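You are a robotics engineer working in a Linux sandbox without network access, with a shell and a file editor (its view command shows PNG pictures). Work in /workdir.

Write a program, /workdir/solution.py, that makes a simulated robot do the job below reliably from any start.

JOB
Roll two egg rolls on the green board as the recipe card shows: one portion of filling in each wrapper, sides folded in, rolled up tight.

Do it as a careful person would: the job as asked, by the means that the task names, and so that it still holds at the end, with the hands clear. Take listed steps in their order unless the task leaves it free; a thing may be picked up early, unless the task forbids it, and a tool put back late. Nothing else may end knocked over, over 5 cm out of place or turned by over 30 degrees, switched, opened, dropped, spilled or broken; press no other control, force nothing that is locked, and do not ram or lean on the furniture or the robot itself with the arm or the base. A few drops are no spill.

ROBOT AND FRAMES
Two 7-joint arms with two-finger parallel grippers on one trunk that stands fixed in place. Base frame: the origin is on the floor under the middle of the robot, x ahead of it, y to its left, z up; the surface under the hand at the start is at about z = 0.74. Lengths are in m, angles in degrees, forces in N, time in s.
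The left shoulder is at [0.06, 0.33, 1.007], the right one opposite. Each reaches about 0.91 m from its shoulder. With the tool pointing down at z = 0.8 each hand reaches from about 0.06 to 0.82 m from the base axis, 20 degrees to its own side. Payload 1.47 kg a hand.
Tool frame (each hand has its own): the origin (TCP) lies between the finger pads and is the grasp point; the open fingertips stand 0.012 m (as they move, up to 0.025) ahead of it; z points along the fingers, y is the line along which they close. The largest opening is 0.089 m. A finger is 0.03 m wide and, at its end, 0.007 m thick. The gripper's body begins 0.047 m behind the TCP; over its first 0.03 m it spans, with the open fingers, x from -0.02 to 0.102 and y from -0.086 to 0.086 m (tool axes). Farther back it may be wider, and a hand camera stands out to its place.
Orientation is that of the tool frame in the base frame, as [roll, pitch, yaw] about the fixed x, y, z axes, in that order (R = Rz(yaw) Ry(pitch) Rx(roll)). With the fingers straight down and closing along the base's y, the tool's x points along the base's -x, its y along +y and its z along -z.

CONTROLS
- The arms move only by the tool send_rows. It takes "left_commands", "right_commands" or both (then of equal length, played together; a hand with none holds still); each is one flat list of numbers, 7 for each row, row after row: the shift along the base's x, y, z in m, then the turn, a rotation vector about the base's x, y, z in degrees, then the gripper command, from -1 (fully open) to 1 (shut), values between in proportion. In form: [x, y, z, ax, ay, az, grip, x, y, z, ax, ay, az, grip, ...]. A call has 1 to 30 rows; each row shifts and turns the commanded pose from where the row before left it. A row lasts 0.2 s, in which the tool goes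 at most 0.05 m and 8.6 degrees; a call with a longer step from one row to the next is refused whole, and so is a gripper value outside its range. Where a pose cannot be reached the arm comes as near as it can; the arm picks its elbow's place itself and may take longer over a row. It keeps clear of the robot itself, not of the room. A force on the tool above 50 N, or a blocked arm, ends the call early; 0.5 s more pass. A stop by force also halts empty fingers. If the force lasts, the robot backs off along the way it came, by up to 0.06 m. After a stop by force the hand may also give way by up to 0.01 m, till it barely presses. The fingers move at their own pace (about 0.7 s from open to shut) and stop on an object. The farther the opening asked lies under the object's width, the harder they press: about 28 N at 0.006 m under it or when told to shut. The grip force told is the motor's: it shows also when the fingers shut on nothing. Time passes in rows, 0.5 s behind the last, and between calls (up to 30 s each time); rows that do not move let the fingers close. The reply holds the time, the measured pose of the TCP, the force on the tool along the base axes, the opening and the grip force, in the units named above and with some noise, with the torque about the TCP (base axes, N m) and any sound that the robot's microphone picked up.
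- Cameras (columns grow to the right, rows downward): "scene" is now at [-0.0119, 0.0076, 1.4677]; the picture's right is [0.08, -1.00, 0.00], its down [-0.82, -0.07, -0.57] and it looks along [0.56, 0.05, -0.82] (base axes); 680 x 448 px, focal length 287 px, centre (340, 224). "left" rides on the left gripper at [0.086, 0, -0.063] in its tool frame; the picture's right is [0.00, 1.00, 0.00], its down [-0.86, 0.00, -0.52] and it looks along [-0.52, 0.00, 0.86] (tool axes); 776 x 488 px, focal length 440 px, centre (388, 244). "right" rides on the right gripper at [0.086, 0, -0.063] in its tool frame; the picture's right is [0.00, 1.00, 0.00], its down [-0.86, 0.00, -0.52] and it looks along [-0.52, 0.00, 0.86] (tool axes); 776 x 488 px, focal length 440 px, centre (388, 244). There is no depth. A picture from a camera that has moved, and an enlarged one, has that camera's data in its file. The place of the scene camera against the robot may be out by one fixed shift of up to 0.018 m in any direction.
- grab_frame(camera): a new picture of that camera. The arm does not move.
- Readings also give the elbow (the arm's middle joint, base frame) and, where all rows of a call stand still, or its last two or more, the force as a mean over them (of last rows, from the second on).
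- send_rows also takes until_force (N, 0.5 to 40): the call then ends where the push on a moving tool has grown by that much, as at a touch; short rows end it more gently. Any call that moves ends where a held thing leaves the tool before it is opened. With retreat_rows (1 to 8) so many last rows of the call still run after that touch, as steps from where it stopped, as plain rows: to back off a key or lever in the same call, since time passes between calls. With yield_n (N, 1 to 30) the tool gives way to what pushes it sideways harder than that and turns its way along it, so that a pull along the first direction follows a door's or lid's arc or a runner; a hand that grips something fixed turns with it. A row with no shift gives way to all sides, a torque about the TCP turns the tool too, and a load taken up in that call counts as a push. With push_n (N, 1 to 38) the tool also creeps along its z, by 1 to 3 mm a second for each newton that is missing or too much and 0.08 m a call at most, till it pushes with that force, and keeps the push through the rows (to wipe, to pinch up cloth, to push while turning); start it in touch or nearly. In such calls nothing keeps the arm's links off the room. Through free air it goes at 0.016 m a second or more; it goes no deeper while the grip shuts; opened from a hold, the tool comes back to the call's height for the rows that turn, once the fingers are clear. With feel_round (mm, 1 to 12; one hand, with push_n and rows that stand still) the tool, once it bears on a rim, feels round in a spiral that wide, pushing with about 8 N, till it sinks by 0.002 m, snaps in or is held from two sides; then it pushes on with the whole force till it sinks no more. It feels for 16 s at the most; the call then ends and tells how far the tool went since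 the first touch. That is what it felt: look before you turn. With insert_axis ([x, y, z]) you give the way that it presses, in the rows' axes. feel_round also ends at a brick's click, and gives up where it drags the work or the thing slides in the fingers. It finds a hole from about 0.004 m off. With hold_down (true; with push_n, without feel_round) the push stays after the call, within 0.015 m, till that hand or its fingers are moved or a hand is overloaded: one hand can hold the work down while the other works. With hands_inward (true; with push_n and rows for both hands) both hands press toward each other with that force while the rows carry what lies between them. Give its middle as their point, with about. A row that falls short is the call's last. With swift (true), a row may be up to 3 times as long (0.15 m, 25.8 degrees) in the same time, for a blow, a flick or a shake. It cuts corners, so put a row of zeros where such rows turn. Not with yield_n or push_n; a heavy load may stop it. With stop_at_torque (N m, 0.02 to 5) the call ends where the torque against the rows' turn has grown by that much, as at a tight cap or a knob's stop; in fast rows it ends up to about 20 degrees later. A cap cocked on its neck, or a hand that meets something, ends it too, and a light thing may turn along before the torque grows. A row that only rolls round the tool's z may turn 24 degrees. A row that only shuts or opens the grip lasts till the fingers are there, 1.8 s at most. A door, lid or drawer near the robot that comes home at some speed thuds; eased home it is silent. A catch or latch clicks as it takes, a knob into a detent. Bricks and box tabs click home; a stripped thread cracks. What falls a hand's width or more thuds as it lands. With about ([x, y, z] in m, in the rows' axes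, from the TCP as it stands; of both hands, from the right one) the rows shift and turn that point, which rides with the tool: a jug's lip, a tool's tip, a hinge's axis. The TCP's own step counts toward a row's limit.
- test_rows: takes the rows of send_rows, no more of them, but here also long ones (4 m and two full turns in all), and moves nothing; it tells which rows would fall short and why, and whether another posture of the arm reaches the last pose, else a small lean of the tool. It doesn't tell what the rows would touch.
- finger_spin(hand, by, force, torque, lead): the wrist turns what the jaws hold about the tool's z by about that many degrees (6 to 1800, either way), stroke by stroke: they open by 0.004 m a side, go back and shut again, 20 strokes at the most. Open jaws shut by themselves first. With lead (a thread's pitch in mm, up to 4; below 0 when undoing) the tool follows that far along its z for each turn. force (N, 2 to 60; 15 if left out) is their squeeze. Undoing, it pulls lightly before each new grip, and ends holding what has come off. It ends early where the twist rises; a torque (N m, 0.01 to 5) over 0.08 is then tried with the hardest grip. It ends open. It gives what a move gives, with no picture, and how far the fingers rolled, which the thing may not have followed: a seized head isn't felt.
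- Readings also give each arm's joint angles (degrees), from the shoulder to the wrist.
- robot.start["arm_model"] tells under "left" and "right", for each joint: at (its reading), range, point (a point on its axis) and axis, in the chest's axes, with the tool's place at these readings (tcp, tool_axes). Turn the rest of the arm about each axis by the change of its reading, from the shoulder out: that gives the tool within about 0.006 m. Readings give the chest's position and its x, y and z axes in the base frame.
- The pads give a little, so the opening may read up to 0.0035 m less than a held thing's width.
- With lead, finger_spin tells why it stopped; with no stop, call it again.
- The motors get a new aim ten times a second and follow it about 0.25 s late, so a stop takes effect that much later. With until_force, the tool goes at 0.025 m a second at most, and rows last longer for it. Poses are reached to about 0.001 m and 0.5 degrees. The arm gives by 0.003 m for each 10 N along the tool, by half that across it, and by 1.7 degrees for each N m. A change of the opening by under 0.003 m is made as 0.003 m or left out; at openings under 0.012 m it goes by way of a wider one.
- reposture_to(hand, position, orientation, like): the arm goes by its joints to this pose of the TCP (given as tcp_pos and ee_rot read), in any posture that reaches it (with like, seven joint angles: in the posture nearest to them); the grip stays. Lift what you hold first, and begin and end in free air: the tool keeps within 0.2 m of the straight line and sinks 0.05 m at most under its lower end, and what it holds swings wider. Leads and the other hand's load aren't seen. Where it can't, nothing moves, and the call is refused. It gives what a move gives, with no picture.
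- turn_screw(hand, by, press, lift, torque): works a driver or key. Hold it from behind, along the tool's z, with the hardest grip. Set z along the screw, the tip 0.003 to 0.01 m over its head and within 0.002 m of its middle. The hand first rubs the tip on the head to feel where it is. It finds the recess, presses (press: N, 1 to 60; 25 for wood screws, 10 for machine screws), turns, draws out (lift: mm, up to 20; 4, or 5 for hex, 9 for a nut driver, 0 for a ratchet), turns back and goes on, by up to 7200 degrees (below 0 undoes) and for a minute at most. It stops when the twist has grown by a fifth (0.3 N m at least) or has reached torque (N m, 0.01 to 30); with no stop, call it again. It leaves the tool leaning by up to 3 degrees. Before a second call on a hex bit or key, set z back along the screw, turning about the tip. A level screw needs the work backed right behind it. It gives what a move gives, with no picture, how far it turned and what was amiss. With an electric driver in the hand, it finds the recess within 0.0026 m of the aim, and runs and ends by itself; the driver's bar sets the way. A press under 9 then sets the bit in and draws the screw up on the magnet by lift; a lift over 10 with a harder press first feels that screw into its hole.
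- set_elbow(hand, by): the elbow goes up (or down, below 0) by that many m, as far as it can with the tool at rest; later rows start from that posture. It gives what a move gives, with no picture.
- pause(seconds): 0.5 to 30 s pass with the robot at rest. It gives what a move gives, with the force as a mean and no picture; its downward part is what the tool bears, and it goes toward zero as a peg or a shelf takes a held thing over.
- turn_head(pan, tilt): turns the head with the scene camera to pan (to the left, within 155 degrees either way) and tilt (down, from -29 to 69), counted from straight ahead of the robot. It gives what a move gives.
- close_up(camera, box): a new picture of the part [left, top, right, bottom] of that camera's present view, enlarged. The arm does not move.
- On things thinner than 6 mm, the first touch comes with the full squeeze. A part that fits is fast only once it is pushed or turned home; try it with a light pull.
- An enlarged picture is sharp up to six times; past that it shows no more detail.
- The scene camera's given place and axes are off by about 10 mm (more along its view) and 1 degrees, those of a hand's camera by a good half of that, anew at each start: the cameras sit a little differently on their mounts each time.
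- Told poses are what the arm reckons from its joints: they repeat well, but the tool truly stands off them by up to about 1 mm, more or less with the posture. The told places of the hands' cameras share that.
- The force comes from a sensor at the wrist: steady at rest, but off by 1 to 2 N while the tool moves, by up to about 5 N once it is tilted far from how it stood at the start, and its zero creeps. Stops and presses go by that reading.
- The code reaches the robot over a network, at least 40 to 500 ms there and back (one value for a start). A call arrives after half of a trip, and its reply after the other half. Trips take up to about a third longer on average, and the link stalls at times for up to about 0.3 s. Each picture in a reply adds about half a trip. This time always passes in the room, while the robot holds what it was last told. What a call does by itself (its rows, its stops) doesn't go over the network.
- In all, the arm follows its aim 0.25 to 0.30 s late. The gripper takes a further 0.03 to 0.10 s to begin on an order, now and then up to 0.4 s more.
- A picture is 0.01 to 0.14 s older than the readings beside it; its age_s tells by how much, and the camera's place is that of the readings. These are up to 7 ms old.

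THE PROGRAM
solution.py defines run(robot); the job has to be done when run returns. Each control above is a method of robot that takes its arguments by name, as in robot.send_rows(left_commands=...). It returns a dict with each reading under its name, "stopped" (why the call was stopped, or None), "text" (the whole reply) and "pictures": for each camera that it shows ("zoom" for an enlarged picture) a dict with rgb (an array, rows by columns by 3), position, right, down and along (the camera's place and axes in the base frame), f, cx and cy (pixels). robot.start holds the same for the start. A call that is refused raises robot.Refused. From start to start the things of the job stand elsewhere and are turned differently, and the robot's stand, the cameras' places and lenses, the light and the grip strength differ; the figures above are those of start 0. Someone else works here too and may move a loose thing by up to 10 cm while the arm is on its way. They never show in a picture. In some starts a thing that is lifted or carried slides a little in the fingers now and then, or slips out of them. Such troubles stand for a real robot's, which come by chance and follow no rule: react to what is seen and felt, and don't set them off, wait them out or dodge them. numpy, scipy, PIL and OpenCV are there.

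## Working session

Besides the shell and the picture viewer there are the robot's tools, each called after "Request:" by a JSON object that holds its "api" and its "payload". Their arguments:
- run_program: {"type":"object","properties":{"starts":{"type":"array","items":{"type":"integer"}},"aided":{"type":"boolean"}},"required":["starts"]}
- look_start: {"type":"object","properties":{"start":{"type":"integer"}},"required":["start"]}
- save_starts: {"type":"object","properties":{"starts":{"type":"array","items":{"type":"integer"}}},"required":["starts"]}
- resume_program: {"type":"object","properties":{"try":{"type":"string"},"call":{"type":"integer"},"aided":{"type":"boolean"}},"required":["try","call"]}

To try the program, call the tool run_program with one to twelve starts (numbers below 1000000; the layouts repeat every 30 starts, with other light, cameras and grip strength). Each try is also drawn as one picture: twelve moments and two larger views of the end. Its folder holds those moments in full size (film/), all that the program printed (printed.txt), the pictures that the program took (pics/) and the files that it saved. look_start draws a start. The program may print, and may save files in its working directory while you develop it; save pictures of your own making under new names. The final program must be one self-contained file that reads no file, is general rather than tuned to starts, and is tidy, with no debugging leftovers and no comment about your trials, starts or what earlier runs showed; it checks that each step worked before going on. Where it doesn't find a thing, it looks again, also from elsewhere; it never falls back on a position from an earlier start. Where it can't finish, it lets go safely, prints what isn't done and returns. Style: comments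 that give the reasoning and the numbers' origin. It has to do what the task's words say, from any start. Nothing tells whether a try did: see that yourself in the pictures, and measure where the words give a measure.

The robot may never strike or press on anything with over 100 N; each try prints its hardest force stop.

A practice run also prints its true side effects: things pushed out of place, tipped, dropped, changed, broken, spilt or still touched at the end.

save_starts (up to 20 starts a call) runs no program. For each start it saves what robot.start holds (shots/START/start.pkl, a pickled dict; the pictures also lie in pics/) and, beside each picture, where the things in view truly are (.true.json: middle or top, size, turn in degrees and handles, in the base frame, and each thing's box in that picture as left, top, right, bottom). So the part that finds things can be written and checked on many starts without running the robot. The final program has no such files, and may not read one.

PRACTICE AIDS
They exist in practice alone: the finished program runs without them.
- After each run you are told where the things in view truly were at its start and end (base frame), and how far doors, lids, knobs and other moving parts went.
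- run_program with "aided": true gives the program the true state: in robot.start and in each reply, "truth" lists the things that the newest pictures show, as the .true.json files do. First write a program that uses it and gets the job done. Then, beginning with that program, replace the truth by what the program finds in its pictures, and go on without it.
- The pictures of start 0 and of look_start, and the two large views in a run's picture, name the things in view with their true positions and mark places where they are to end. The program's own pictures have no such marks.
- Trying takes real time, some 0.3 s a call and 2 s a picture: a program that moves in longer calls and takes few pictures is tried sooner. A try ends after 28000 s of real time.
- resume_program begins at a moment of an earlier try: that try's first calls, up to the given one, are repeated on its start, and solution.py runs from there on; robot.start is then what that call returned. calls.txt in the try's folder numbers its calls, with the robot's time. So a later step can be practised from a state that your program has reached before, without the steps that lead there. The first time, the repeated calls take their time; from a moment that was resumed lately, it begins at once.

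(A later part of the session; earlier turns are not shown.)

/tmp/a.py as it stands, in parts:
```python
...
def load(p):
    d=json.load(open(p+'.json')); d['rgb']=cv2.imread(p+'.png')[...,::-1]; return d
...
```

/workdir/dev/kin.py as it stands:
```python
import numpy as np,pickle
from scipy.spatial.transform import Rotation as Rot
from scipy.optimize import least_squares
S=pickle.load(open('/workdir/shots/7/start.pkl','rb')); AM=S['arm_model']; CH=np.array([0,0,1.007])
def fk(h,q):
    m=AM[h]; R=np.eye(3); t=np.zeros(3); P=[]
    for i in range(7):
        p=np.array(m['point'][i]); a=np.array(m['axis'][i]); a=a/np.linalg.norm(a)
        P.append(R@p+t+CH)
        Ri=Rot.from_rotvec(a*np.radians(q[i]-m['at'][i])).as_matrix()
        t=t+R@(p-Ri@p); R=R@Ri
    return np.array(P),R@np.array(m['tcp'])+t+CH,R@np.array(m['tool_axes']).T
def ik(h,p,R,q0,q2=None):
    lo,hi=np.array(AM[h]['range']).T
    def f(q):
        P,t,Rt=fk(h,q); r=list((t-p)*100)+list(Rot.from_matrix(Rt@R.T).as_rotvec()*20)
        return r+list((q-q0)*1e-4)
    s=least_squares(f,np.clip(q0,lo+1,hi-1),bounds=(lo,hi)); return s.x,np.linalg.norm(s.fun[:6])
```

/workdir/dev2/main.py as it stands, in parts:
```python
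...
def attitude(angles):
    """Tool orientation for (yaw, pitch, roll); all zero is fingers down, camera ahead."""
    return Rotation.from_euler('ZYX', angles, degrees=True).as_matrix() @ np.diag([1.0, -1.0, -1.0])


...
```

View /tmp/m.png

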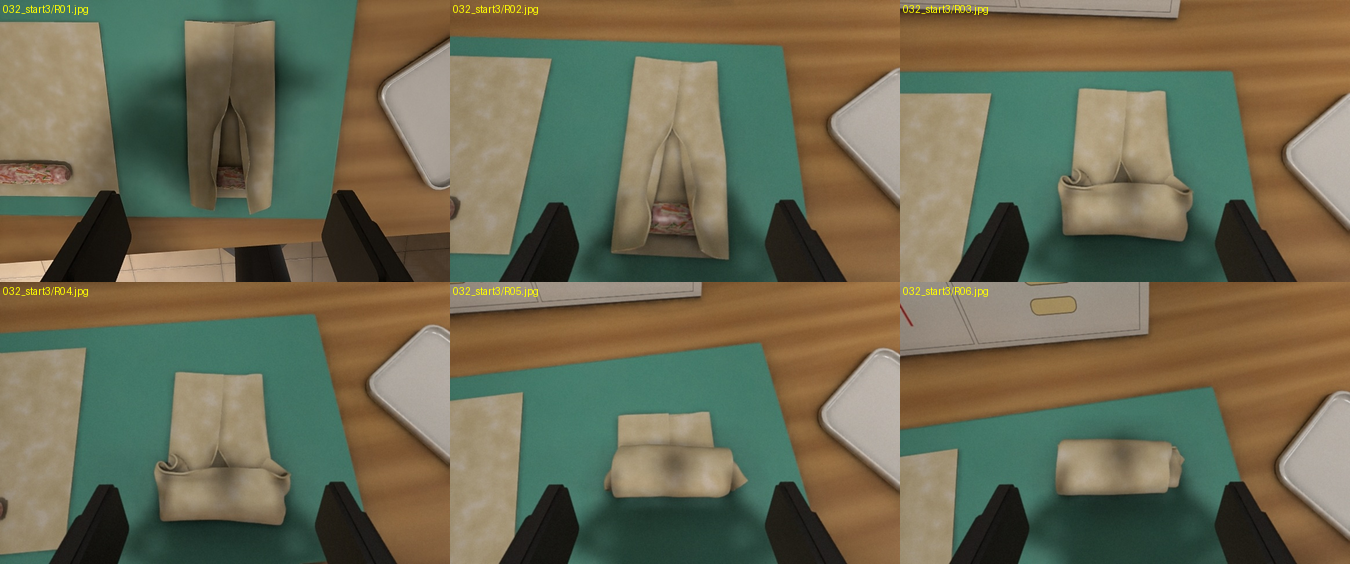

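```bash
cd /workdir/runs; for s in 6 8 3 10; do echo "#### $s"; cat 032_start$s/printed.txt; grep -n -B3 -A1 -E "block|outside|short" 032_start$s/log.txt | cut -c1-170 | head -24; done; tail -32 032_start3/log.txt | cut -c1-150; head -5 032_start3/calls.txt
```

```text
#### 6
Not done: the right roll: the right arm met something: stopped in row 6 (right hand): the arm was blocked (arm near the robot's body); the commanded pose is now the measured one
Not done: the left roll: the left arm met something: stopped in row 7 (left hand): the arm was blocked (hand on something outside); the commanded pose is now the measured one
130-stroke #126 tcp 0.024 z 0.0438 F -1.0 -0.4 9.3 contact 0.040 (0.016) side -0.019 | core 0.036 z 0.013 tilt 2 skew 4 far 0.209
131-   .127 t=261.9 r n=11 P p=[0.4484, 0.0388, 0.7956] F=[-1.4, -0.1, 12.3] w=0.0653 g=0.8  
132-stroke #128 tcp 0.045 z 0.0433 F -1.8 0.0 10.6 contact 0.051 (0.005) side -0.021 | core 0.047 z 0.014 tilt 37 skew 4 far 0.209
133:   .129 t=264.2 r n=11 P p=[0.4564, 0.0372, 0.795] F=[0.3, -0.3, 1.8] w=0.0653 g=0.3 stopped in row 6 (right hand): the arm was blocked (arm near 
134-== L left
--
227-   .215 t=413.1 l n=11 U p=[0.4299, 0.1686, 0.801] F=[-1.3, 0.5, 1.5] w=0.0547 g=0.4 stopped in row 9 (left hand): the force on the tool changed  
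228-   .216 t=414.5 l n=3 P p=[0.4297, 0.1689, 0.8003] F=[-2.3, 0.1, 7.4] w=0.0547 g=1.4  
229-stroke #217 tcp -0.002 z 0.0480 F -1.2 -0.0 7.0 contact 0.008 (0.010) side 0.019 | core 0.013 z 0.014 tilt 37 skew 14 far 0.183
230:   .218 t=417.0 l n=7 P p=[0.4426, 0.1709, 0.7969] F=[-1.3, 0.3, 1.4] w=0.0547 g=0.0 stopped in row 7 (left hand): the arm was blocked (hand on s 
231-   .219 t=418.9 l n=4 - p=[0.4431, 0.1718, 0.9091] F=[-1.0, 0.6, 0.3] w=0.0544 g=0.0  
#### 8
Not done: the right roll: the left arm met something: stopped in row 4 (left hand): the arm was blocked (arm near the robot's body); the commanded pose is now the measured one
136-stroke #130 tcp 0.020 z 0.0436 F -0.2 0.1 6.3 contact 0.040 (0.020) side 0.003 | core 0.034 z 0.013 tilt 1 skew 2 far 0.211
137-   .131 t=243.7 l n=7 P p=[0.4517, -0.0273, 0.7951] F=[-1.4, 1.1, 9.1] w=0.0655 g=0.8  
138-stroke #132 tcp 0.043 z 0.0431 F -1.7 1.1 9.0 contact 0.050 (0.007) side 0.007 | core 0.046 z 0.014 tilt 38 skew 2 far 0.212
139:   .133 t=245.2 l n=7 P p=[0.4566, -0.0267, 0.7946] F=[0.0, 0.4, 0.3] w=0.0652 g=0.1 stopped in row 4 (left hand): the arm was blocked (arm near  
140-== L left
#### 3
Not done: the left roll: the left arm does not reach [0.498 0.218 0.807]
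#### 10
Not done: the right roll: stroke limit
Not done: the left roll: the left arm does not reach [0.329 0.166 0.808]
   .335 t=616.3 l n=10 - p=[0.3594, 0.0, 0.91] F=[-0.1, -0.3, 0.3] w=0.0648 g=0.1  
   .336 t=618.8 l n=8 - p=[0.5084, 0.221, 0.8967] F=[0.1, -0.5, 0.4] w=0.0887 g=0.0  
packet #337 L04 at [-0.111, 0.03] yaw -13.3 L 0.178 W 0.120 tail 0.041 pink [0.017, 0.043] n832 | core [0.029, -0.004] skew 16 tilt 5 | far [0.184, 0.
STROKE flip 0.003
   .338 t=622.2 l n=2 - p=[0.4987, 0.221, 0.8367] F=[-0.1, -0.4, 0.3] w=0.0887 g=0.1  
   .339 t=623.1 l n=1 - p=[0.499, 0.2223, 0.837] F=[-0.1, -0.5, 0.4] w=0.0887 g=0.0  
   .340 t=624.7 l n=4 - p=[0.499, 0.2221, 0.8371] F=[-0.2, -0.1, 0.5] w=0.0887 g=0.0  
   .341 t=626.4 l n=5 - p=[0.49, 0.2234, 0.8134] F=[-0.2, -0.7, 0.4] w=0.0553 g=0.0  
   .342 t=629.3 l n=11 U p=[0.4906, 0.2235, 0.7936] F=[-0.5, -0.2, 0.9] w=0.0553 g=0.1  
   .343 t=630.4 l n=3 P p=[0.4907, 0.2228, 0.7894] F=[-0.6, -0.2, 2.2] w=0.0553 g=0.3  
stroke #344 tcp -0.008 z 0.0367 F -0.4 -0.2 1.7 contact -0.003 (0.005) side 0.061 | core 0.028 z 0.012 tilt 2 skew 12 far 0.185
   .345 t=631.6 l n=7 P p=[0.4921, 0.222, 0.7895] F=[-0.7, -0.2, 0.8] w=0.0553 g=0.0  
stroke #346 tcp -0.007 z 0.0368 F -0.5 -0.2 0.3 contact 0.044 (0.051) side 0.062 | core 0.028 z 0.012 tilt 1 skew 10 far 0.184
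   .347 t=632.9 l n=7 P p=[0.4931, 0.2219, 0.7897] F=[-0.3, -0.1, 1.0] w=0.0553 g=0.6  
stroke #348 tcp -0.006 z 0.0370 F -0.1 -0.0 0.5 contact -0.016 (-0.011) side 0.049 | core 0.028 z 0.012 tilt 1 skew 8 far 0.185
   .349 t=634.1 l n=7 P p=[0.4946, 0.2207, 0.7897] F=[-0.4, -0.1, 0.7] w=0.0553 g=0.3  
stroke #350 tcp -0.004 z 0.0370 F -0.2 -0.0 0.2 contact 0.015 (0.019) side 0.056 | core 0.028 z 0.012 tilt 1 skew 6 far 0.185
   .351 t=635.3 l n=7 P p=[0.4955, 0.2199, 0.7898] F=[-0.2, -0.1, 0.9] w=0.0553 g=0.0  
stroke #352 tcp -0.003 z 0.0371 F 0.0 0.0 0.4 contact -0.024 (-0.021) side 0.046 | core 0.028 z 0.012 tilt 1 skew 5 far 0.185
   .353 t=636.5 l n=7 P p=[0.4967, 0.2188, 0.7907] F=[-0.4, -0.3, 0.7] w=0.0553 g=0.2  
stroke #354 tcp -0.002 z 0.0380 F -0.1 -0.2 0.2 contact -0.010 (-0.008) side 0.039 | core 0.029 z 0.012 tilt 1 skew 3 far 0.185
   .355 t=637.7 l n=7 P p=[0.4982, 0.2178, 0.7907] F=[-0.4, -0.1, 0.8] w=0.0553 g=0.1  
stroke #356 tcp 0.000 z 0.0380 F -0.2 -0.0 0.3 contact -0.008 (-0.008) side 0.039 | core 0.029 z 0.012 tilt 2 skew 2 far 0.185
   .357 t=640.7 l n=9 - p=[0.4955, 0.2147, 0.8018] F=[0.1, -0.4, 0.3] w=0.0553 g=0.0  
   .358 t=642.3 l n=4 - p=[0.4935, 0.2152, 0.8025] F=[0.1, -0.4, 0.6] w=0.0553 g=0.0  
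   .359 t=643.8 l n=4 - p=[0.4909, 0.2151, 0.8047] F=[0.0, -0.5, 0.1] w=0.0553 g=0.0  
   .360 t=645.5 l n=5 - p=[0.4879, 0.2157, 0.8072] F=[-0.4, -0.3, 0.0] w=0.0553 g=0.0  
   .361 t=646.9 l n=3 - p=[0.4885, 0.2156, 0.8567] F=[0.1, -0.6, 0.2] w=0.0553 g=0.0  
   .362 t=648.7 l n=2 - p=[0.4877, 0.2159, 0.9101] F=[-0.4, -0.3, 0.2] w=0.0553 g=0.1  
   .363 t=651.8 l n=8 - p=[0.3606, -0.0006, 0.9107] F=[-0.2, -0.5, 0.1] w=0.0553 g=0.0  
   .364 t=654.5 l n=10 - p=[0.3589, 0.0006, 0.9091] F=[0.1, -0.3, -0.5] w=0.0553 g=0.0  
   .365 t=658.6 l n=16 - p=[0.2699, 0.5303, 1.0196] F=[-0.1, -0.3, -0.4] w=0.0887 g=0.0  
1 5.7 s send_rows
2 11.2 s send_rows
3 11.4 s grab_frame
4 15.6 s send_rows
5 16.9 s send_rows
```

```bash
cd /workdir; python3 - <<'E'
import json,glob
for s in range(15):
    fs=glob.glob(f'shots/{s}/**/*scene*.true.json',recursive=True)
    if not fs: print(s,'-'); continue
    T=json.load(open(fs[0])); T=T if isinstance(T,list) else T.get('things',T)
    for t in T:
        if 'board' in t['name']: print(s,t['centre'],t['yaw'])
E
```

```text
0 [0.501, 0.157, 0.746] -95.0
1 [0.6, 0.175, 0.746] -94.0
2 [0.568, 0.216, 0.746] -89.0
3 [0.605, 0.179, 0.746] -96.0
4 [0.582, 0.084, 0.746] -94.0
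5 [0.563, 0.224, 0.746] -92.0
6 [0.512, 0.162, 0.746] -91.0
7 [0.481, 0.114, 0.746] -91.0
8 [0.498, 0.109, 0.746] -83.0
9 [0.498, 0.222, 0.746] -98.0
10 [0.388, 0.147, 0.746] -94.0
11 [0.529, 0.083, 0.746] -84.0
12 [0.422, 0.028, 0.746] -91.0
13 [0.399, 0.175, 0.746] -80.0
14 [0.43, 0.215, 0.746] -86.0
```

```bash
cd /workdir; cat > solution.py <<'E'
import numpy as np
def run(robot):
    s=robot.start
    r=robot.pause(seconds=0.5)
    for h in ('left','right'):
        print(h, r[h+'_joint angles'], r[h+'_elbow'], r[h+'_tcp_pos'], r[h+'_ee_rot'])
    h='left' if r['left_tcp_pos'][2]<r['right_tcp_pos'][2] else 'right'
    print(robot.test_rows(**{h+'_commands':[0.01,0,-0.001,0,0,0,-0.47]*10})['text'])
    robot.grab_frame(camera='scene')
    for i in range(3):
        r=robot.send_rows(**{h+'_commands':[0.002,0,0,0,0,0,-0.47]*8},push_n=8,insert_axis=[0,0,-1])
        print(r['stopped'],r[h+'_joint angles'], r[h+'_elbow'], r[h+'_tcp_pos'], r[h+'_contact_force'])
E
```

```text
(no output)
```

Request:
{"api": "resume_program", "payload": {"try": "032_start6", "call": 128, "aided": true}}

```text
start 6: the program ran to its end; ended at 269 s after 6 calls; force stops 0; side effects: square wrapper1 is still touched; picture: runs/033_start6/film.png
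truly, at the start (base frame, m): square wrapper middle [0.513, 0.287, 0.753], its own corners [[0.407, 0.396, 0.753], [0.405, 0.181, 0.753], [0.62, 0.179, 0.753], [0.622, 0.394, 0.753]], 100% lying open; square wrapper middle [0.511, 0.037, 0.753], its own corners [[0.405, 0.146, 0.753], [0.403, -0.069, 0.753], [0.618, -0.071, 0.753], [0.62, 0.144, 0.753]], 100% lying open; pork filling portion middle [0.472, -0.218, 0.756], turned -96.0 degrees; pork filling portion middle [0.541, -0.226, 0.756], turned -96.0 degrees; green rolling board middle [0.512, 0.162, 0.746], turned -91.0 degrees; square filling dish middle [0.506, -0.222, 0.746], turned -96.0 degrees; mini egg roll middle [0.49, -0.46, 0.757], turned 0.0 degrees; mini egg roll middle [0.49, -0.512, 0.757], turned 0.0 degrees
truly, at the end (base frame, m): square wrapper middle [0.513, 0.287, 0.753], its own corners [[0.407, 0.396, 0.753], [0.405, 0.181, 0.753], [0.62, 0.179, 0.753], [0.622, 0.394, 0.753]], 100% lying open; square wrapper middle [0.513, 0.032, 0.759], its own corners [[0.411, 0.057, 0.774], [0.45, -0.012, 0.78], [0.621, 0.023, 0.755], [0.601, 0.011, 0.758]], 48% lying open; pork filling portion middle [0.437, 0.289, 0.765], turned -93.0 degrees; pork filling portion middle [0.447, 0.04, 0.766], turned -81.0 degrees; green rolling board middle [0.512, 0.162, 0.746], turned -91.0 degrees; square filling dish middle [0.506, -0.222, 0.746], turned -96.0 degrees; recipe card middle [0.888, 0.175, 0.873], turned -99.0 degrees
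left [-50.1, -37.7, 5.1, 140.8, 2.9, 77.0, -46.6] [-0.025, 0.2207, 1.2709] [0.2691, 0.5296, 1.021] [180.0, 0.4, 0.1]
right [-53.7, -70.2, 114.4, 126.5, -62.7, 21.5, 154.0] [-0.0691, -0.0741, 1.0861] [0.4484, 0.0384, 0.7954] [-179.8, -78.1, -6.1]
every row is in reach
stopped in row 7 (right hand): the arm was blocked (arm near the robot's body); the commanded pose is now the measured one [-55.0, -70.8, 113.9, 125.8, -63.3, 20.2, 153.9] [-0.063, -0.07, 1.0831] [0.4576, 0.0374, 0.7955] [0.1, -0.4, 1.7]
stopped in row 1 (right hand): the arm was blocked (arm near the robot's body); the commanded pose is now the measured one [-55.0, -70.9, 113.8, 125.8, -63.3, 20.2, 154.0] [-0.0639, -0.07, 1.0828] [0.4576, 0.0379, 0.7958] [0.0, -0.2, 2.0]
stopped in row 3 (right hand): the arm was blocked (arm near the robot's body); the commanded pose is now the measured one [-55.5, -70.7, 114.1, 125.5, -63.9, 20.5, 154.5] [-0.0611, -0.0689, 1.0842] [0.4588, 0.0377, 0.7947] [-0.1, -0.4, 2.2]
```

```bash
cd /workdir/dev2; cat > k1.py <<'E'
import sys; sys.path.insert(0,'../dev')
from kin import *
from main import attitude
np.set_printoptions(precision=3,suppress=True,linewidth=200)
def ikpsi(h,p,R,psi,q0):
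    lo,hi=np.array(AM[h]['range']).T
    sg=1 if h=='left' else -1
    W=p-0.247*R[:,2]+0.076*(np.cos(np.radians(psi))*(-R[:,0] if R[2,0]<0 else R[:,0])+np.sin(np.radians(psi))*sg*np.cross([0,0,1],R[:,2])/np.linalg.norm(np.cross([0,0,1],R[:,2])))
    def f(q):
        P,t,Rt=fk(h,q); return np.r_[(t-p)*100,Rot.from_matrix(Rt@R.T).as_rotvec()*20,(P[4]-W)*100]
    s=least_squares(f,np.clip(q0,lo+1,hi-1),bounds=(lo,hi)); return s.x,np.linalg.norm(s.fun)
if __name__=='__main__':
  rng=np.random.default_rng(0)
  h='right'
  for p in ([0.30,0.0,0.795],[0.45,0.037,0.795],[0.65,0.0,0.795]):
    print(p)
    for psi in (-30,0,20,40,60,80,100,120,150):
        sols=[]
        for k in range(14):
            lo,hi=np.array(AM[h]['range']).T
            q,e=ikpsi(h,np.array(p),attitude((0,-78,0)),psi,rng.uniform(lo,hi))
            if e<0.2 and not any(np.abs(q-s).max()<5 for s in sols): sols.append(q)
        for q in sols:
            P=fk(h,q)[0]; print('  ',psi,q.round(),'E',P[3],'W',P[4])
E
python3 k1.py
```

```text
[0.3, 0.0, 0.795]
   20 [-29. -55. 119. 145. -63.  35. 160.] E [-0.141 -0.168  1.155] W [ 0.073 -0.026  0.916]
   20 [  20.   60.   64.  145. -117.  125.  160.] E [ 0.292 -0.193  1.135] W [ 0.073 -0.026  0.916]
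   20 [-160.  -60. -116.  145. -117.  125.  160.] E [ 0.292 -0.193  1.135] W [ 0.073 -0.026  0.916]
   40 [-172.  -85. -111.  149. -146.  145.  140.] E [ 0.344 -0.241  1.011] W [ 0.071 -0.049  0.903]
   40 [-18. -73. 114. 149. -34.  20. 140.] E [-0.198 -0.197  1.074] W [ 0.071 -0.049  0.903]
   40 [162.  73. -66. 149. -34.  20. 140.] E [-0.198 -0.197  1.074] W [ 0.071 -0.049  0.903]
   40 [   8.   85.   69.  149. -146.  145.  140.] E [ 0.344 -0.241  1.011] W [ 0.071 -0.049  0.903]
   60 [-13. -82. 117. 150.  -6.  17. 120.] E [-0.216 -0.22   1.025] W [ 0.066 -0.066  0.884]
   60 [167.  82. -63. 150.  -6.  17. 120.] E [-0.216 -0.22   1.025] W [ 0.066 -0.066  0.884]
   60 [   2.   99.   66.  150. -174.  151.  120.] E [ 0.344 -0.274  0.938] W [ 0.066 -0.066  0.884]
   80 [ -8. -90. 120. 150.  21.  18. 100.] E [-0.223 -0.242  0.979] W [ 0.061 -0.075  0.859]
   80 [ -5. 112.  60. 150. 159. 149. 100.] E [ 0.325 -0.306  0.874] W [ 0.061 -0.075  0.859]
   80 [172.  90. -60. 150.  21.  18. 100.] E [-0.223 -0.242  0.979] W [ 0.061 -0.075  0.859]
   100 [  -2. -102.  123.  147.   49.   26.   80.] E [-0.219 -0.278  0.916] W [ 0.056 -0.075  0.833]
[0.45, 0.037, 0.795]
   20 [-48. -83. 107. 130. -64.   6. 160.] E [-0.098 -0.078  1.027] W [0.223 0.011 0.916]
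   20 [-134.  -35. -160.  130. -116.   80.  160.] E [ 0.195 -0.168  1.217] W [0.223 0.011 0.916]
   40 [-175.  -61. -121.  134. -140.  109.  142.] E [ 0.324 -0.262  1.127] W [ 0.221 -0.011  0.904]
   40 [   3.   63.   61.  134. -142.  110.  140.] E [ 0.33  -0.268  1.117] W [ 0.221 -0.012  0.903]
   40 [-45. -90. 107. 134. -38.  -0. 140.] E [-0.111 -0.087  0.99 ] W [ 0.221 -0.012  0.903]
   40 [135.  90. -73. 134. -38.  -0. 140.] E [-0.111 -0.087  0.99 ] W [ 0.221 -0.012  0.903]
   60 [-44. -93. 110. 136. -13.  -2. 120.] E [-0.117 -0.094  0.971] W [ 0.216 -0.029  0.884]
   60 [  -9.   86.   68.  136. -167.  121.  120.] E [ 0.358 -0.325  1.008] W [ 0.216 -0.029  0.884]
   80 [-17. 106.  69. 136. 169. 122. 100.] E [ 0.338 -0.362  0.906] W [ 0.211 -0.038  0.859]
   80 [ 163. -106. -111.  136.  169.  122.  100.] E [ 0.338 -0.362  0.906] W [ 0.211 -0.038  0.859]
   80 [-43. -96. 114. 136.  11.  -2. 100.] E [-0.121 -0.099  0.956] W [ 0.211 -0.038  0.859]
   100 [-42. -99. 117. 134.  35.  -0.  80.] E [-0.123 -0.105  0.938] W [ 0.206 -0.038  0.833]
   120 [ -39. -106.  118.  130.   61.    5.   60.] E [-0.125 -0.121  0.904] W [ 0.201 -0.029  0.809]
[0.65, 0.0, 0.795]
   -30 [  94.   90.  -76.   95. -119.    2. -150.] E [ 0.089 -0.034  0.993] W [0.422 0.038 0.911]
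   20 [ 98. 113. -92. 107. -49. -21. 160.] E [ 0.074 -0.054  0.895] W [ 0.423 -0.026  0.916]
   20 [-136.  -44.  175.  107. -131.   55.  161.] E [ 0.237 -0.164  1.18 ] W [ 0.423 -0.026  0.916]
   40 [ 99. 108. -86. 111. -32. -19. 140.] E [ 0.07  -0.048  0.911] W [ 0.421 -0.049  0.903]
   40 [   3.   55.   41.  111. -148.   76.  140.] E [ 0.32  -0.283  1.145] W [ 0.421 -0.049  0.903]
   40 [ -81. -108.   94.  111.  -32.  -19.  140.] E [ 0.07  -0.048  0.911] W [ 0.421 -0.049  0.903]
   40 [-175.  -53. -141.  111. -146.   74.  142.] E [ 0.315 -0.275  1.15 ] W [ 0.421 -0.048  0.904]
   60 [ -16.   76.   63.  113. -166.   86.  120.] E [ 0.352 -0.367  1.052] W [ 0.416 -0.066  0.884]
   60 [ 99. 105. -81. 113. -14. -18. 120.] E [ 0.068 -0.045  0.922] W [ 0.416 -0.066  0.884]
   60 [ -81. -105.   99.  113.  -14.  -18.  120.] E [ 0.068 -0.045  0.922] W [ 0.416 -0.066  0.884]
   80 [ 98. 102. -75. 113.   4. -18. 100.] E [ 0.069 -0.042  0.932] W [ 0.411 -0.075  0.859]
   80 [ -82. -102.  105.  113.    4.  -18.  100.] E [ 0.069 -0.042  0.932] W [ 0.411 -0.075  0.859]
   80 [-26. 102.  75. 113. 175.  88.  99.] E [ 0.337 -0.41   0.934] W [ 0.411 -0.075  0.859]
   100 [ 97.  99. -70. 112.  22. -18.  80.] E [ 0.073 -0.04   0.941] W [ 0.406 -0.075  0.833]
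   100 [-83. -99. 110. 112.  22. -18.  80.] E [ 0.073 -0.04   0.941] W [ 0.406 -0.075  0.833]
   120 [ 95.  96. -65. 109.  40. -20.  60.] E [ 0.081 -0.038  0.952] W [ 0.401 -0.066  0.809]
   150 [ 89.  89. -55. 103.  61. -27.  30.] E [ 0.107 -0.037  0.984] W [ 0.395 -0.038  0.782]
```

```bash
cd /workdir/dev2; cat > k2.py <<'E'
from k1 import *
def near(h,p,R,like):
    lo,hi=np.array(AM[h]['range']).T; like=np.array(like,float)
    def f(q):
        P,t,Rt=fk(h,q); return np.r_[(t-p)*100,Rot.from_matrix(Rt@R.T).as_rotvec()*20,(q-like)*2e-3]
    s=least_squares(f,like,bounds=(lo,hi)); return s.x,np.linalg.norm(s.fun[:6])
if __name__=='__main__':
  for h,like in (('right',[15,50,50,135,-135,100,148]),('left',[15,50,50,135,-135,100,148])):
    sg=1 if h=='left' else -1
    for y in (0.12,0.0,-0.1,-0.2) if h=='right' else (0.0,):
      for x in (0.26,0.4,0.55,0.75):
        p=np.array([x,sg*y,0.795]); R=attitude((0,-78,0))
        q,e=near(h,p,R,like); P=fk(h,q)[0]
        print(h,p,'e %.2f'%e,q.round(),'E',P[3],'W',P[4],'d %.3f'%np.linalg.norm(P[4]-P[0]))
  for h in ('left','right'):
    sg=1 if h=='left' else -1
    for like in ([0,0,0,110,0,80,0],):
      for p in ([0.3,0.0,0.8],[0.45,0,0.8],[0.65,0,0.8],[0.5,0.3*sg,0.8],[0.5,-0.15*sg,0.8],[0.27,0.53*sg,1.02],[0.55,0.1,1.1]):
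        q,e=near(h,np.array(p),attitude((0,0,0)),like); P=fk(h,q)[0]
        print(h,p,'e %.2f'%e,q.round(),'E',P[3],'W',P[4])
E
python3 k2.py
```

```text
right [ 0.26  -0.12   0.795] e 0.00 [  13.   67.   67.  164. -111.  139.  175.] E [ 0.319 -0.22   1.103] W [ 0.034 -0.127  0.92 ] d 0.222
right [ 0.4   -0.12   0.795] e 0.00 [   0.   36.   53.  161. -132.  102.  165.] E [ 0.258 -0.288  1.225] W [ 0.174 -0.14   0.918] d 0.238
right [ 0.55  -0.12   0.795] e 0.00 [  -6.   37.   39.  142. -150.   82.  156.] E [ 0.269 -0.318  1.218] W [ 0.323 -0.151  0.914] d 0.332
right [ 0.75  -0.12   0.795] e 0.00 [  -7.   54.   33.  102. -159.   58.  145.] E [ 0.324 -0.333  1.144] W [ 0.522 -0.164  0.907] d 0.501
right [ 0.26  -0.     0.795] e 0.00 [  31.   55.   62.  143. -106.  123.  167.] E [ 0.254 -0.158  1.153] W [ 0.034 -0.017  0.919] d 0.326
right [ 0.4   -0.     0.795] e 0.00 [  13.   48.   55.  142. -126.  106.  155.] E [ 0.283 -0.234  1.179] W [ 0.173 -0.032  0.914] d 0.332
right [ 0.55  -0.     0.795] e 0.00 [   5.   48.   45.  127. -141.   87.  146.] E [ 0.3   -0.271  1.173] W [ 0.322 -0.042  0.908] d 0.401
right [ 0.75  -0.     0.795] e 0.00 [   4.   64.   38.   88. -150.   62.  134.] E [ 0.338 -0.277  1.1  ] W [ 0.52  -0.055  0.898] d 0.547
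right [0.26  0.1   0.795] e 0.00 [  39.   62.   59.  125. -112.  122.  156.] E [ 0.24  -0.123  1.123] W [0.033 0.068 0.914] d 0.410
right [0.4   0.1   0.795] e 0.00 [  25.   57.   54.  124. -126.  107.  146.] E [ 0.282 -0.182  1.14 ] W [0.172 0.058 0.908] d 0.416
right [0.55  0.1   0.795] e 0.00 [  16.   59.   47.  110. -138.   90.  138.] E [ 0.307 -0.218  1.129] W [0.32  0.049 0.902] d 0.472
right [0.75  0.1   0.795] e 0.00 [  16.   75.   41.   69. -146.   63.  124.] E [ 0.332 -0.216  1.047] W [0.517 0.037 0.888] d 0.598
right [0.26  0.2   0.795] e 0.00 [  49.   69.   57.  104. -119.  120.  144.] E [ 0.212 -0.087  1.086] W [0.031 0.155 0.906] d 0.496
right [0.4   0.2   0.795] e 0.00 [  36.   66.   52.  102. -128.  106.  137.] E [ 0.262 -0.13   1.095] W [0.17  0.148 0.901] d 0.502
right [0.55  0.2   0.795] e 0.00 [  29.   69.   47.   88. -137.   89.  129.] E [ 0.292 -0.157  1.076] W [0.319 0.141 0.893] d 0.549
right [0.75  0.2   0.795] e 0.77 [  34.  102.   85.   23. -174.   55.   98.] E [ 0.266 -0.126  0.939] W [0.508 0.116 0.859] d 0.649
left [0.26  0.    0.795] e 0.00 [  31.   55.   62.  143. -106.  123.  167.] E [0.254 0.158 1.153] W [0.034 0.017 0.919] d 0.326
left [0.4   0.    0.795] e 0.00 [  13.   48.   55.  142. -126.  106.  155.] E [0.283 0.234 1.179] W [0.173 0.032 0.914] d 0.332
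left [0.55  0.    0.795] e 0.00 [   5.   48.   45.  127. -141.   87.  146.] E [0.3   0.271 1.173] W [0.322 0.042 0.908] d 0.401
left [0.75  0.    0.795] e 0.00 [   4.   64.   38.   88. -150.   62.  134.] E [0.338 0.277 1.1  ] W [0.52  0.055 0.898] d 0.547
left [0.3, 0.0, 0.8] e 0.00 [ 32.   6.  22. 141.  -4.  33.  57.] E [0.118 0.271 1.293] W [0.259 0.064 1.047]
left [0.45, 0, 0.8] e 0.00 [ 31.  22.   9. 119.  -5.  40.  44.] E [0.19  0.241 1.26 ] W [0.395 0.053 1.047]
left [0.65, 0, 0.8] e 0.00 [28. 52.  2. 67. -2. 61. 30.] E [0.291 0.205 1.146] W [0.584 0.038 1.047]
left [0.5, 0.3, 0.8] e 0.00 [  3.  11.   1. 135.  -0.  35.   4.] E [0.167 0.324 1.285] W [0.424 0.306 1.047]
left [0.5, -0.15, 0.8] e 0.00 [45. 46.  4. 78. -3. 56. 49.] E [0.233 0.154 1.172] W [ 0.451 -0.092  1.047]
left [0.27, 0.53, 1.02] e 0.00 [-15. -41. -21. 141. -14.  79. -29.] E [-0.094  0.307  1.26 ] W [0.203 0.493 1.267]
left [0.55, 0.1, 1.1] e 0.00 [18. 14.  9. 78. -2. 88. 27.] E [0.173 0.286 1.279] W [0.482 0.134 1.347]
right [0.3, 0.0, 0.8] e 0.00 [ 32.   6.  22. 142.  -4.  33.  57.] E [ 0.118 -0.271  1.293] W [ 0.259 -0.064  1.047]
right [0.45, 0, 0.8] e 0.00 [ 31.  22.   9. 119.  -5.  40.  44.] E [ 0.189 -0.241  1.26 ] W [ 0.395 -0.053  1.047]
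right [0.65, 0, 0.8] e 0.00 [28. 52.  2. 67. -2. 61. 30.] E [ 0.291 -0.205  1.146] W [ 0.584 -0.038  1.047]
right [0.5, -0.3, 0.8] e 0.00 [  2.  11.   1. 135.  -0.  35.   4.] E [ 0.167 -0.324  1.285] W [ 0.424 -0.306  1.047]
right [0.5, 0.15, 0.8] e 0.00 [45. 46.  4. 78. -3. 56. 49.] E [ 0.233 -0.154  1.172] W [0.45  0.092 1.047]
right [0.27, -0.53, 1.02] e 0.00 [-15. -41. -21. 141. -14.  79. -29.] E [-0.094 -0.307  1.26 ] W [ 0.203 -0.493  1.267]
right [0.55, 0.1, 1.1] e 1.23 [ 41.  49.   0.  23.  -0. 105.  41.] E [ 0.252 -0.161  1.16 ] W [0.479 0.038 1.339]
```

```bash
cd /workdir/dev2; python3 an.py 032 1 4 7 9 10 11 | cut -c1-150
```

```text
start1 == R left gap 0.032 n1 (12 12) f1 10 w1 0.065 n2 (32 14) f2 7 ex 0.018 pace 0.0011
   R02 L 0.210 W 0.103 f-c 0.182 skew -3 tilt 0 top 0.055
     z 43 43 42 41 39 39 37 |mu -15 -14 -12 -13  -8  -8  -5 |core  30  41  49  58  66  78  90 |tilt   2  36  59  84 118 147 179
   R03 L 0.150 W 0.125 f-c 0.128 skew -4 tilt 156 top 0.036
   R04 L 0.151 W 0.126 f-c 0.129 skew -5 tilt 156 top 0.036
     z 52 45 41 27 29 32 35 |mu  20   9 -19 -12 -13 -44 -45 |core  23  36  46  36  47  64  91 |tilt 160 158 133 178 143 139 143
   R05 L 0.141 W 0.128 f-c 0.113 skew 0 tilt 177 top 0.040
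   R06 L 0.140 W 0.128 f-c 0.113 skew 0 tilt 177 top 0.040
     z 51 47 34 28 30 32 33 |mu  -6  -7  85 -32 -37 -36 -35 |core  31  40  37  45  69  95 121 |tilt 175 146 166 161 162 165 169
   R07 L 0.132 W 0.128 f-c 0.108 skew 2 tilt 176 top 0.038
start1 == L left start4 == R right gap 0.036 n1 (12 12) f1 10 w1 0.055 n2 (32 14) f2 7 ex 0.01 pace 0.0011
   R02 L 0.210 W 0.104 f-c 0.179 skew 2 tilt 0 top 0.056
     z 44 43 42 41 37 38 39 |mu  -1 -17 -18   2 -21 -23 -31 |core  33  44  52  55  62  75  87 |tilt   3  37  60 114 161 170 140
   R03 L 0.164 W 0.142 f-c 0.135 skew -7 tilt 172 top 0.037
   R04 L 0.164 W 0.142 f-c 0.136 skew -7 tilt 172 top 0.037
     z 52 46 40 37 37 37 38 |mu   9   0  -6   2 -11   6 -22 |core  26  34  44  55  69  83  94 |tilt 171 147 119  90  53  11  20
   R05 L 0.105 W 0.136 f-c 0.076 skew 6 tilt 17 top 0.039
     z 54 47 43 34 36 38 40 |mu  22  11  -8 -21 -45 -43 -43 |core  25  36  45  48  70  95 122 |tilt  12  26  51  50  50  48  45
   R06 L 0.096 W 0.136 f-c 0.070 skew 3 tilt 23 top 0.040
start4 == L left gap 0.032 n1 (28 10) f1 7 w1 0.065 n2 (15 15) f2 10 ex 0.018 pace 0.0018
   L02 L 0.210 W 0.106 f-c 0.177 skew 3 tilt 1 top 0.056
     z 47 42 34 31 35 40 42 |mu  -8 -23 -29 -25  -9  -3  -7 |core  30  39  38  46  57  68  81 |tilt   1  33  31  63  97 128 159
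   L03 L 0.158 W 0.135 f-c 0.126 skew 1 tilt 177 top 0.037
   L04 L 0.158 W 0.135 f-c 0.125 skew 1 tilt 176 top 0.037
     z 48 46 45 44 39 37 38 |mu  13  -5  -1  -6  24 -17 -28 |core  27  40  53  65  77  88 100 |tilt 179 139 102  67  29   5  36
   L05 L 0.096 W 0.136 f-c 0.066 skew 2 tilt 17 top 0.039
     z 53 48 46 41 38 38 38 |mu  22  -2 -34 -30 -33 -43 -42 |core  25  38  45  39  49  68  93 |tilt  12  25  45   2  29  30  30
   L06 L 0.086 W 0.140 f-c 0.059 skew 1 tilt 27 top 0.040
   L07 L 0.086 W 0.140 f-c 0.059 skew 1 tilt 27 top 0.040
     z 52 48 46 45 44 46 42 |mu  13 -11 -30  -3 -24  -3  -3 |core  25  36  43  55  64  78  91 |tilt  21  15  31  61  64  94 123
   L08 L 0.054 W 0.134 f-c -0.002 skew -1 tilt 108 top 0.042
start9 == R left gap 0.036 n1 (12 12) f1 7 w1 0.065 n2 (32 14) f2 10 ex 0.018 pace 0.0018
   R02 L 0.209 W 0.104 f-c 0.177 skew 0 tilt 0 top 0.054
     z 43 43 38 36 38 42 40 |mu -15 -13 -33 -34 -20  -5  -3 |core  36  47  47  54  66  78  93 |tilt   1  39  32  56  88 123 154
   R03 L 0.038 W 0.139 f-c 0.037 skew 38 tilt 141 top 0.163
start9 == L left gap 0.032 n1 (28 10) f1 10 w1 0.055 n2 (15 15) f2 7 ex 0.01 pace 0.0011
   L02 L 0.211 W 0.103 f-c 0.179 skew 1 tilt 1 top 0.056
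     z 47 43 36 31 35 39 40 |mu  -4  -8 -11 -21 -16  -8  -5 |core  30  40  42  48  57  68  79 |tilt   1  31  32  60  85 120 156
   L03 L 0.155 W 0.131 f-c 0.129 skew 0 tilt 156 top 0.036
   L04 L 0.154 W 0.130 f-c 0.130 skew 0 tilt 156 top 0.036
     z 49 45 44 45 41 38 38 |mu  13  -6 -20  -8  16  -1 -22 |core  26  38  50  64  76  88  98 |tilt 160 159 121  84  47  13  19
   L05 L 0.095 W 0.131 f-c 0.071 skew 0 tilt 32 top 0.040
     z 53 49 46 39 40 39 39 |mu  20   1 -21 -14 -39 -46 -49 |core  24  36  46  41  52  66  92 |tilt  29   7  36   2  29  25  25
   L06 L 0.082 W 0.140 f-c 0.057 skew 0 tilt 28 top 0.040
   L07 L 0.080 W 0.140 f-c 0.057 skew 0 tilt 28 top 0.040
     z 53 49 47 48 45 44 44 |mu  19  -8 -30 -31  -6 -22   6 |core  25  34  41  51  62  73  85 |tilt  24   6  26  46  68  90 114
   L08 L 0.047 W 0.134 f-c 0.012 skew 0 tilt 70 top 0.043
start10 == R left gap 0.036 n1 (12 12) f1 7 w1 0.055 n2 (32 14) f2 10 ex 0.018 pace 0.0011
   R02 L 0.212 W 0.104 f-c 0.175 skew -1 tilt 1 top 0.055
     z 44 43 41 36 38 42 42 |mu   2 -20   0 -56 -40  -4   6 |core  35  46  47  51  62  73  84 |tilt   0  34  31  39  66 102 133
   R03 L 0.157 W 0.129 f-c 0.134 skew 4 tilt 117 top 0.045
   R04 L 0.157 W 0.129 f-c 0.134 skew 4 tilt 116 top 0.046
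     z 54 43 38 27 28 31 34 |mu  27  38 -11  12  -6 -36 -39 |core  22  31  43  35  45  64  89 |tilt 126 175 147 177 144 138 140
   R05 L 0.139 W 0.125 f-c 0.109 skew 1 tilt 177 top 0.037
   R06 L 0.139 W 0.125 f-c 0.108 skew 1 tilt 177 top 0.037
     z 51 46 37 27 26 30 34 |mu   1   8 -19 -28 -28 -41 -46 |core  29  39  42  42  42  65  90 |tilt 179 151 147 159 166 165 168
   R07 L 0.127 W 0.120 f-c 0.102 skew -0 tilt 174 top 0.038
   R08 L 0.128 W 0.121 f-c 0.101 skew -0 tilt 174 top 0.038
     z 51 45 34 30 32 34 36 |mu  25  -9  -0 -42 -40 -41 -42 |core  27  36  36  46  71  95 121 |tilt 178 152 156 151 153 154 155
   R09 L 0.128 W 0.121 f-c 0.099 skew -0 tilt 169 top 0.038
   R10 L 0.127 W 0.120 f-c 0.099 skew -0 tilt 169 top 0.038
start10 == L left gap 0.032 n1 (28 10) f1 10 w1 0.065 n2 (15 15) f2 7 ex 0.01 pace 0.0018
   L02 L 0.214 W 0.116 f-c 0.160 skew 7 tilt 0 top 0.054
     z 46 42 38 38 39 39 39 |mu  14   2  20  10  20  10  10 |core  32  40  35  35  35  35  35 |tilt   1  30   1   1   1   1   1
start11 == R right gap 0.032 n1 (12 12) f1 7 w1 0.065 n2 (15 15) f2 7 ex 0.01 pace 0.0018
   R02 L 0.210 W 0.104 f-c 0.179 skew 0 tilt 0 top 0.054
     z 43 43 40 36 36 36 36 |mu -13 -17 -30 -49 -43 -42 -46 |core  30  42  42  48  65  88 111 |tilt   1  40  32  51  63  63  63
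   R03 L 0.178 W 0.108 f-c 0.174 skew -2 tilt 1 top 0.047
     z 25 23 22 22 22 22 23 |mu   0 -94 -90 -94 -113 -97 -95 |core  33  44  63  87 108 130 152 |tilt   1   1   1   1   1   1   2
   R04 L 0.183 W 0.109 f-c 0.173 skew -4 tilt 1 top 0.047
     z 28 23 |mu   0 -106 |core  35  44 |tilt   1   1
start11 == L left gap 0.036 n1 (28 10) f1 10 w1 0.055 n2 (32 14) f2 10 ex 0.018 pace 0.0011
   L02 L 0.211 W 0.142 f-c 0.178 skew 15 tilt 30 top 0.053
     z 46 35 24 23 26 29 32 |mu  10 -21 -45 -34 -63 -71 -88 |core  38  45  45  67  84 104 124 |tilt  31  32   1   3  12  15  19
   L03 L 0.212 W 0.143 f-c 0.161 skew 64 tilt 0 top 0.032
     z 30 23 23 22 22 21 21 |mu -10 -43 -41 -68 -106 -94 -264 |core  55  73  94 113 130 153 159 |tilt   0   0   0   0   0   0   0
```

```bash
cd /workdir/runs/032_start9; grep -n -A24 "STROKE flip" log.txt | head -30 | cut -c1-160; ls pics | tr '\n' ' ' | cut -c1-900
```

```text
150:STROKE flip 0.034
151-   .146 t=265.3 r n=4 - p=[0.3996, 0.1046, 0.8377] F=[2.2, -2.7, -0.9] w=0.0889 g=0.1  
152-   .147 t=266.1 r n=1 - p=[0.4001, 0.1042, 0.8342] F=[2.1, -2.6, -1.0] w=0.0889 g=0.1  
153-   .148 t=267.5 r n=4 - p=[0.4001, 0.1041, 0.8342] F=[2.0, -2.6, -0.9] w=0.0889 g=0.1  
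154-   .149 t=269.9 r n=5 - p=[0.3926, 0.1065, 0.8074] F=[2.2, -2.7, -0.9] w=0.0655 g=0.0  
155-   .150 t=272.1 r n=11 U p=[0.3931, 0.1067, 0.7962] F=[1.9, -2.9, 0.5] w=0.0655 g=0.1 stopped in row 8 (right hand): the force on the tool changed 
156-   .151 t=273.3 r n=3 P p=[0.3933, 0.1065, 0.7956] F=[0.9, -3.4, 5.7] w=0.0655 g=0.6  
157-stroke #152 tcp 0.019 z 0.0430 F -1.0 -1.0 6.6 contact 0.035 (0.016) side -0.007 | core 0.036 z 0.012 tilt 1 skew 0 far 0.212
158-   .153 t=275.4 r n=7 P p=[0.4154, 0.1032, 0.7957] F=[0.8, -3.1, 7.4] w=0.0655 g=1.1  
159-stroke #154 tcp 0.041 z 0.0431 F -1.1 -0.7 8.3 contact 0.048 (0.007) side -0.006 | core 0.047 z 0.013 tilt 39 skew 0 far 0.214
160-   .155 t=277.5 r n=7 P p=[0.4375, 0.099, 0.791] F=[1.3, -2.8, 1.2] w=0.0655 g=0.2  
161-stroke #156 tcp 0.064 z 0.0384 F -0.7 -0.3 2.1 contact 0.036 (-0.027) side 0.005 | core 0.047 z 0.013 tilt 32 skew 0 far 0.215
162-   .157 t=279.6 r n=7 P p=[0.4593, 0.0962, 0.7882] F=[0.7, -2.6, 2.9] w=0.0655 g=0.5  
163-stroke #158 tcp 0.086 z 0.0356 F -1.3 -0.2 3.8 contact 0.032 (-0.054) side -0.012 | core 0.054 z 0.015 tilt 56 skew 0 far 0.215
164-   .159 t=281.7 r n=7 P p=[0.4824, 0.0928, 0.7908] F=[0.4, -2.3, 7.1] w=0.0655 g=0.8  
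165-stroke #160 tcp 0.109 z 0.0382 F -1.6 0.0 8.0 contact 0.065 (-0.044) side -0.016 | core 0.066 z 0.017 tilt 88 skew 0 far 0.216
166-   .161 t=283.8 r n=7 P p=[0.5055, 0.0893, 0.7943] F=[1.6, -2.2, 8.5] w=0.0655 g=0.5  
167-stroke #162 tcp 0.132 z 0.0417 F -0.5 0.3 9.4 contact 0.074 (-0.059) side 0.011 | core 0.078 z 0.018 tilt 123 skew 4 far 0.215
168-   .163 t=285.9 r n=7 P p=[0.5275, 0.0864, 0.7922] F=[2.0, -1.4, 5.0] w=0.0655 g=0.2  
169-stroke #164 tcp 0.154 z 0.0396 F -0.2 1.2 5.9 contact 0.079 (-0.075) side 0.020 | core 0.093 z 0.017 tilt 154 skew 13 far 0.217
170-   .165 t=288.4 r n=9 - p=[0.5272, 0.0849, 0.8063] F=[2.0, -2.6, -1.1] w=0.0655 g=0.0  
171-   .166 t=289.4 r n=2 - p=[0.527, 0.085, 0.8487] F=[2.1, -2.9, -2.0] w=0.0655 g=0.0  
172-   .167 t=290.8 r n=4 - p=[0.4319, 0.0987, 0.8968] F=[1.3, -2.0, -1.2] w=0.0889 g=0.1  
173-packet #168 R03 at [-0.026, -0.2] yaw 34.5 L 0.038 W 0.139 tail 0.002 pink [0.001, 0.026] n1028 | core [-0.005, 0.043] skew 38 tilt 141 | far [0.032, -0.031
174-== L left
--
238:STROKE flip 0.032
239-   .227 t=376.3 l n=2 - p=[0.4309, 0.2067, 0.8381] F=[-0.2, -0.5, -0.8] w=0.0889 g=0.0  
240-   .228 t=377.1 l n=1 - p=[0.4311, 0.2062, 0.8362] F=[0.1, -0.5, -0.4] w=0.0889 g=0.0  
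241-   .229 t=378.5 l n=4 - p=[0.4312, 0.2065, 0.836] F=[-0.2, -0.5, -0.3] w=0.0889 g=0.0  
000_left.json 000_left.png 000_right.json 000_right.png 000_scene.json 000_scene.png 005_scene.json 005_scene.png 013_left.json 013_left.png 015_left.json 015_left.png 018_left.json 018_left.png 022_right.json 022_right.png 024_right.json 024_right.png 027_right.json 027_right.png 031_left.json 031_left.png 033_scene.json 033_scene.png 035_right.json 035_right.png 051_left.json 051_left.png 054_scene.json 054_scene.png 056_left.json 056_left.png 071_left.json 071_left.png 073_left.json 073_left.png 086_left.json 086_left.png 090_right.json 090_right.png 093_scene.json 093_scene.png 095_right.json 095_right.png 097_right.json 097_right.png 103_right.json 103_right.png 106_scene.json 106_scene.png 108_right.json 108_right.png 121_right.json 121_right.png 125_left.json 125_left.png 139_left.json 139_left.png 152_left.json 152_left.png 177_right.json 177_right.png 184_right.json 184_right.pn
```

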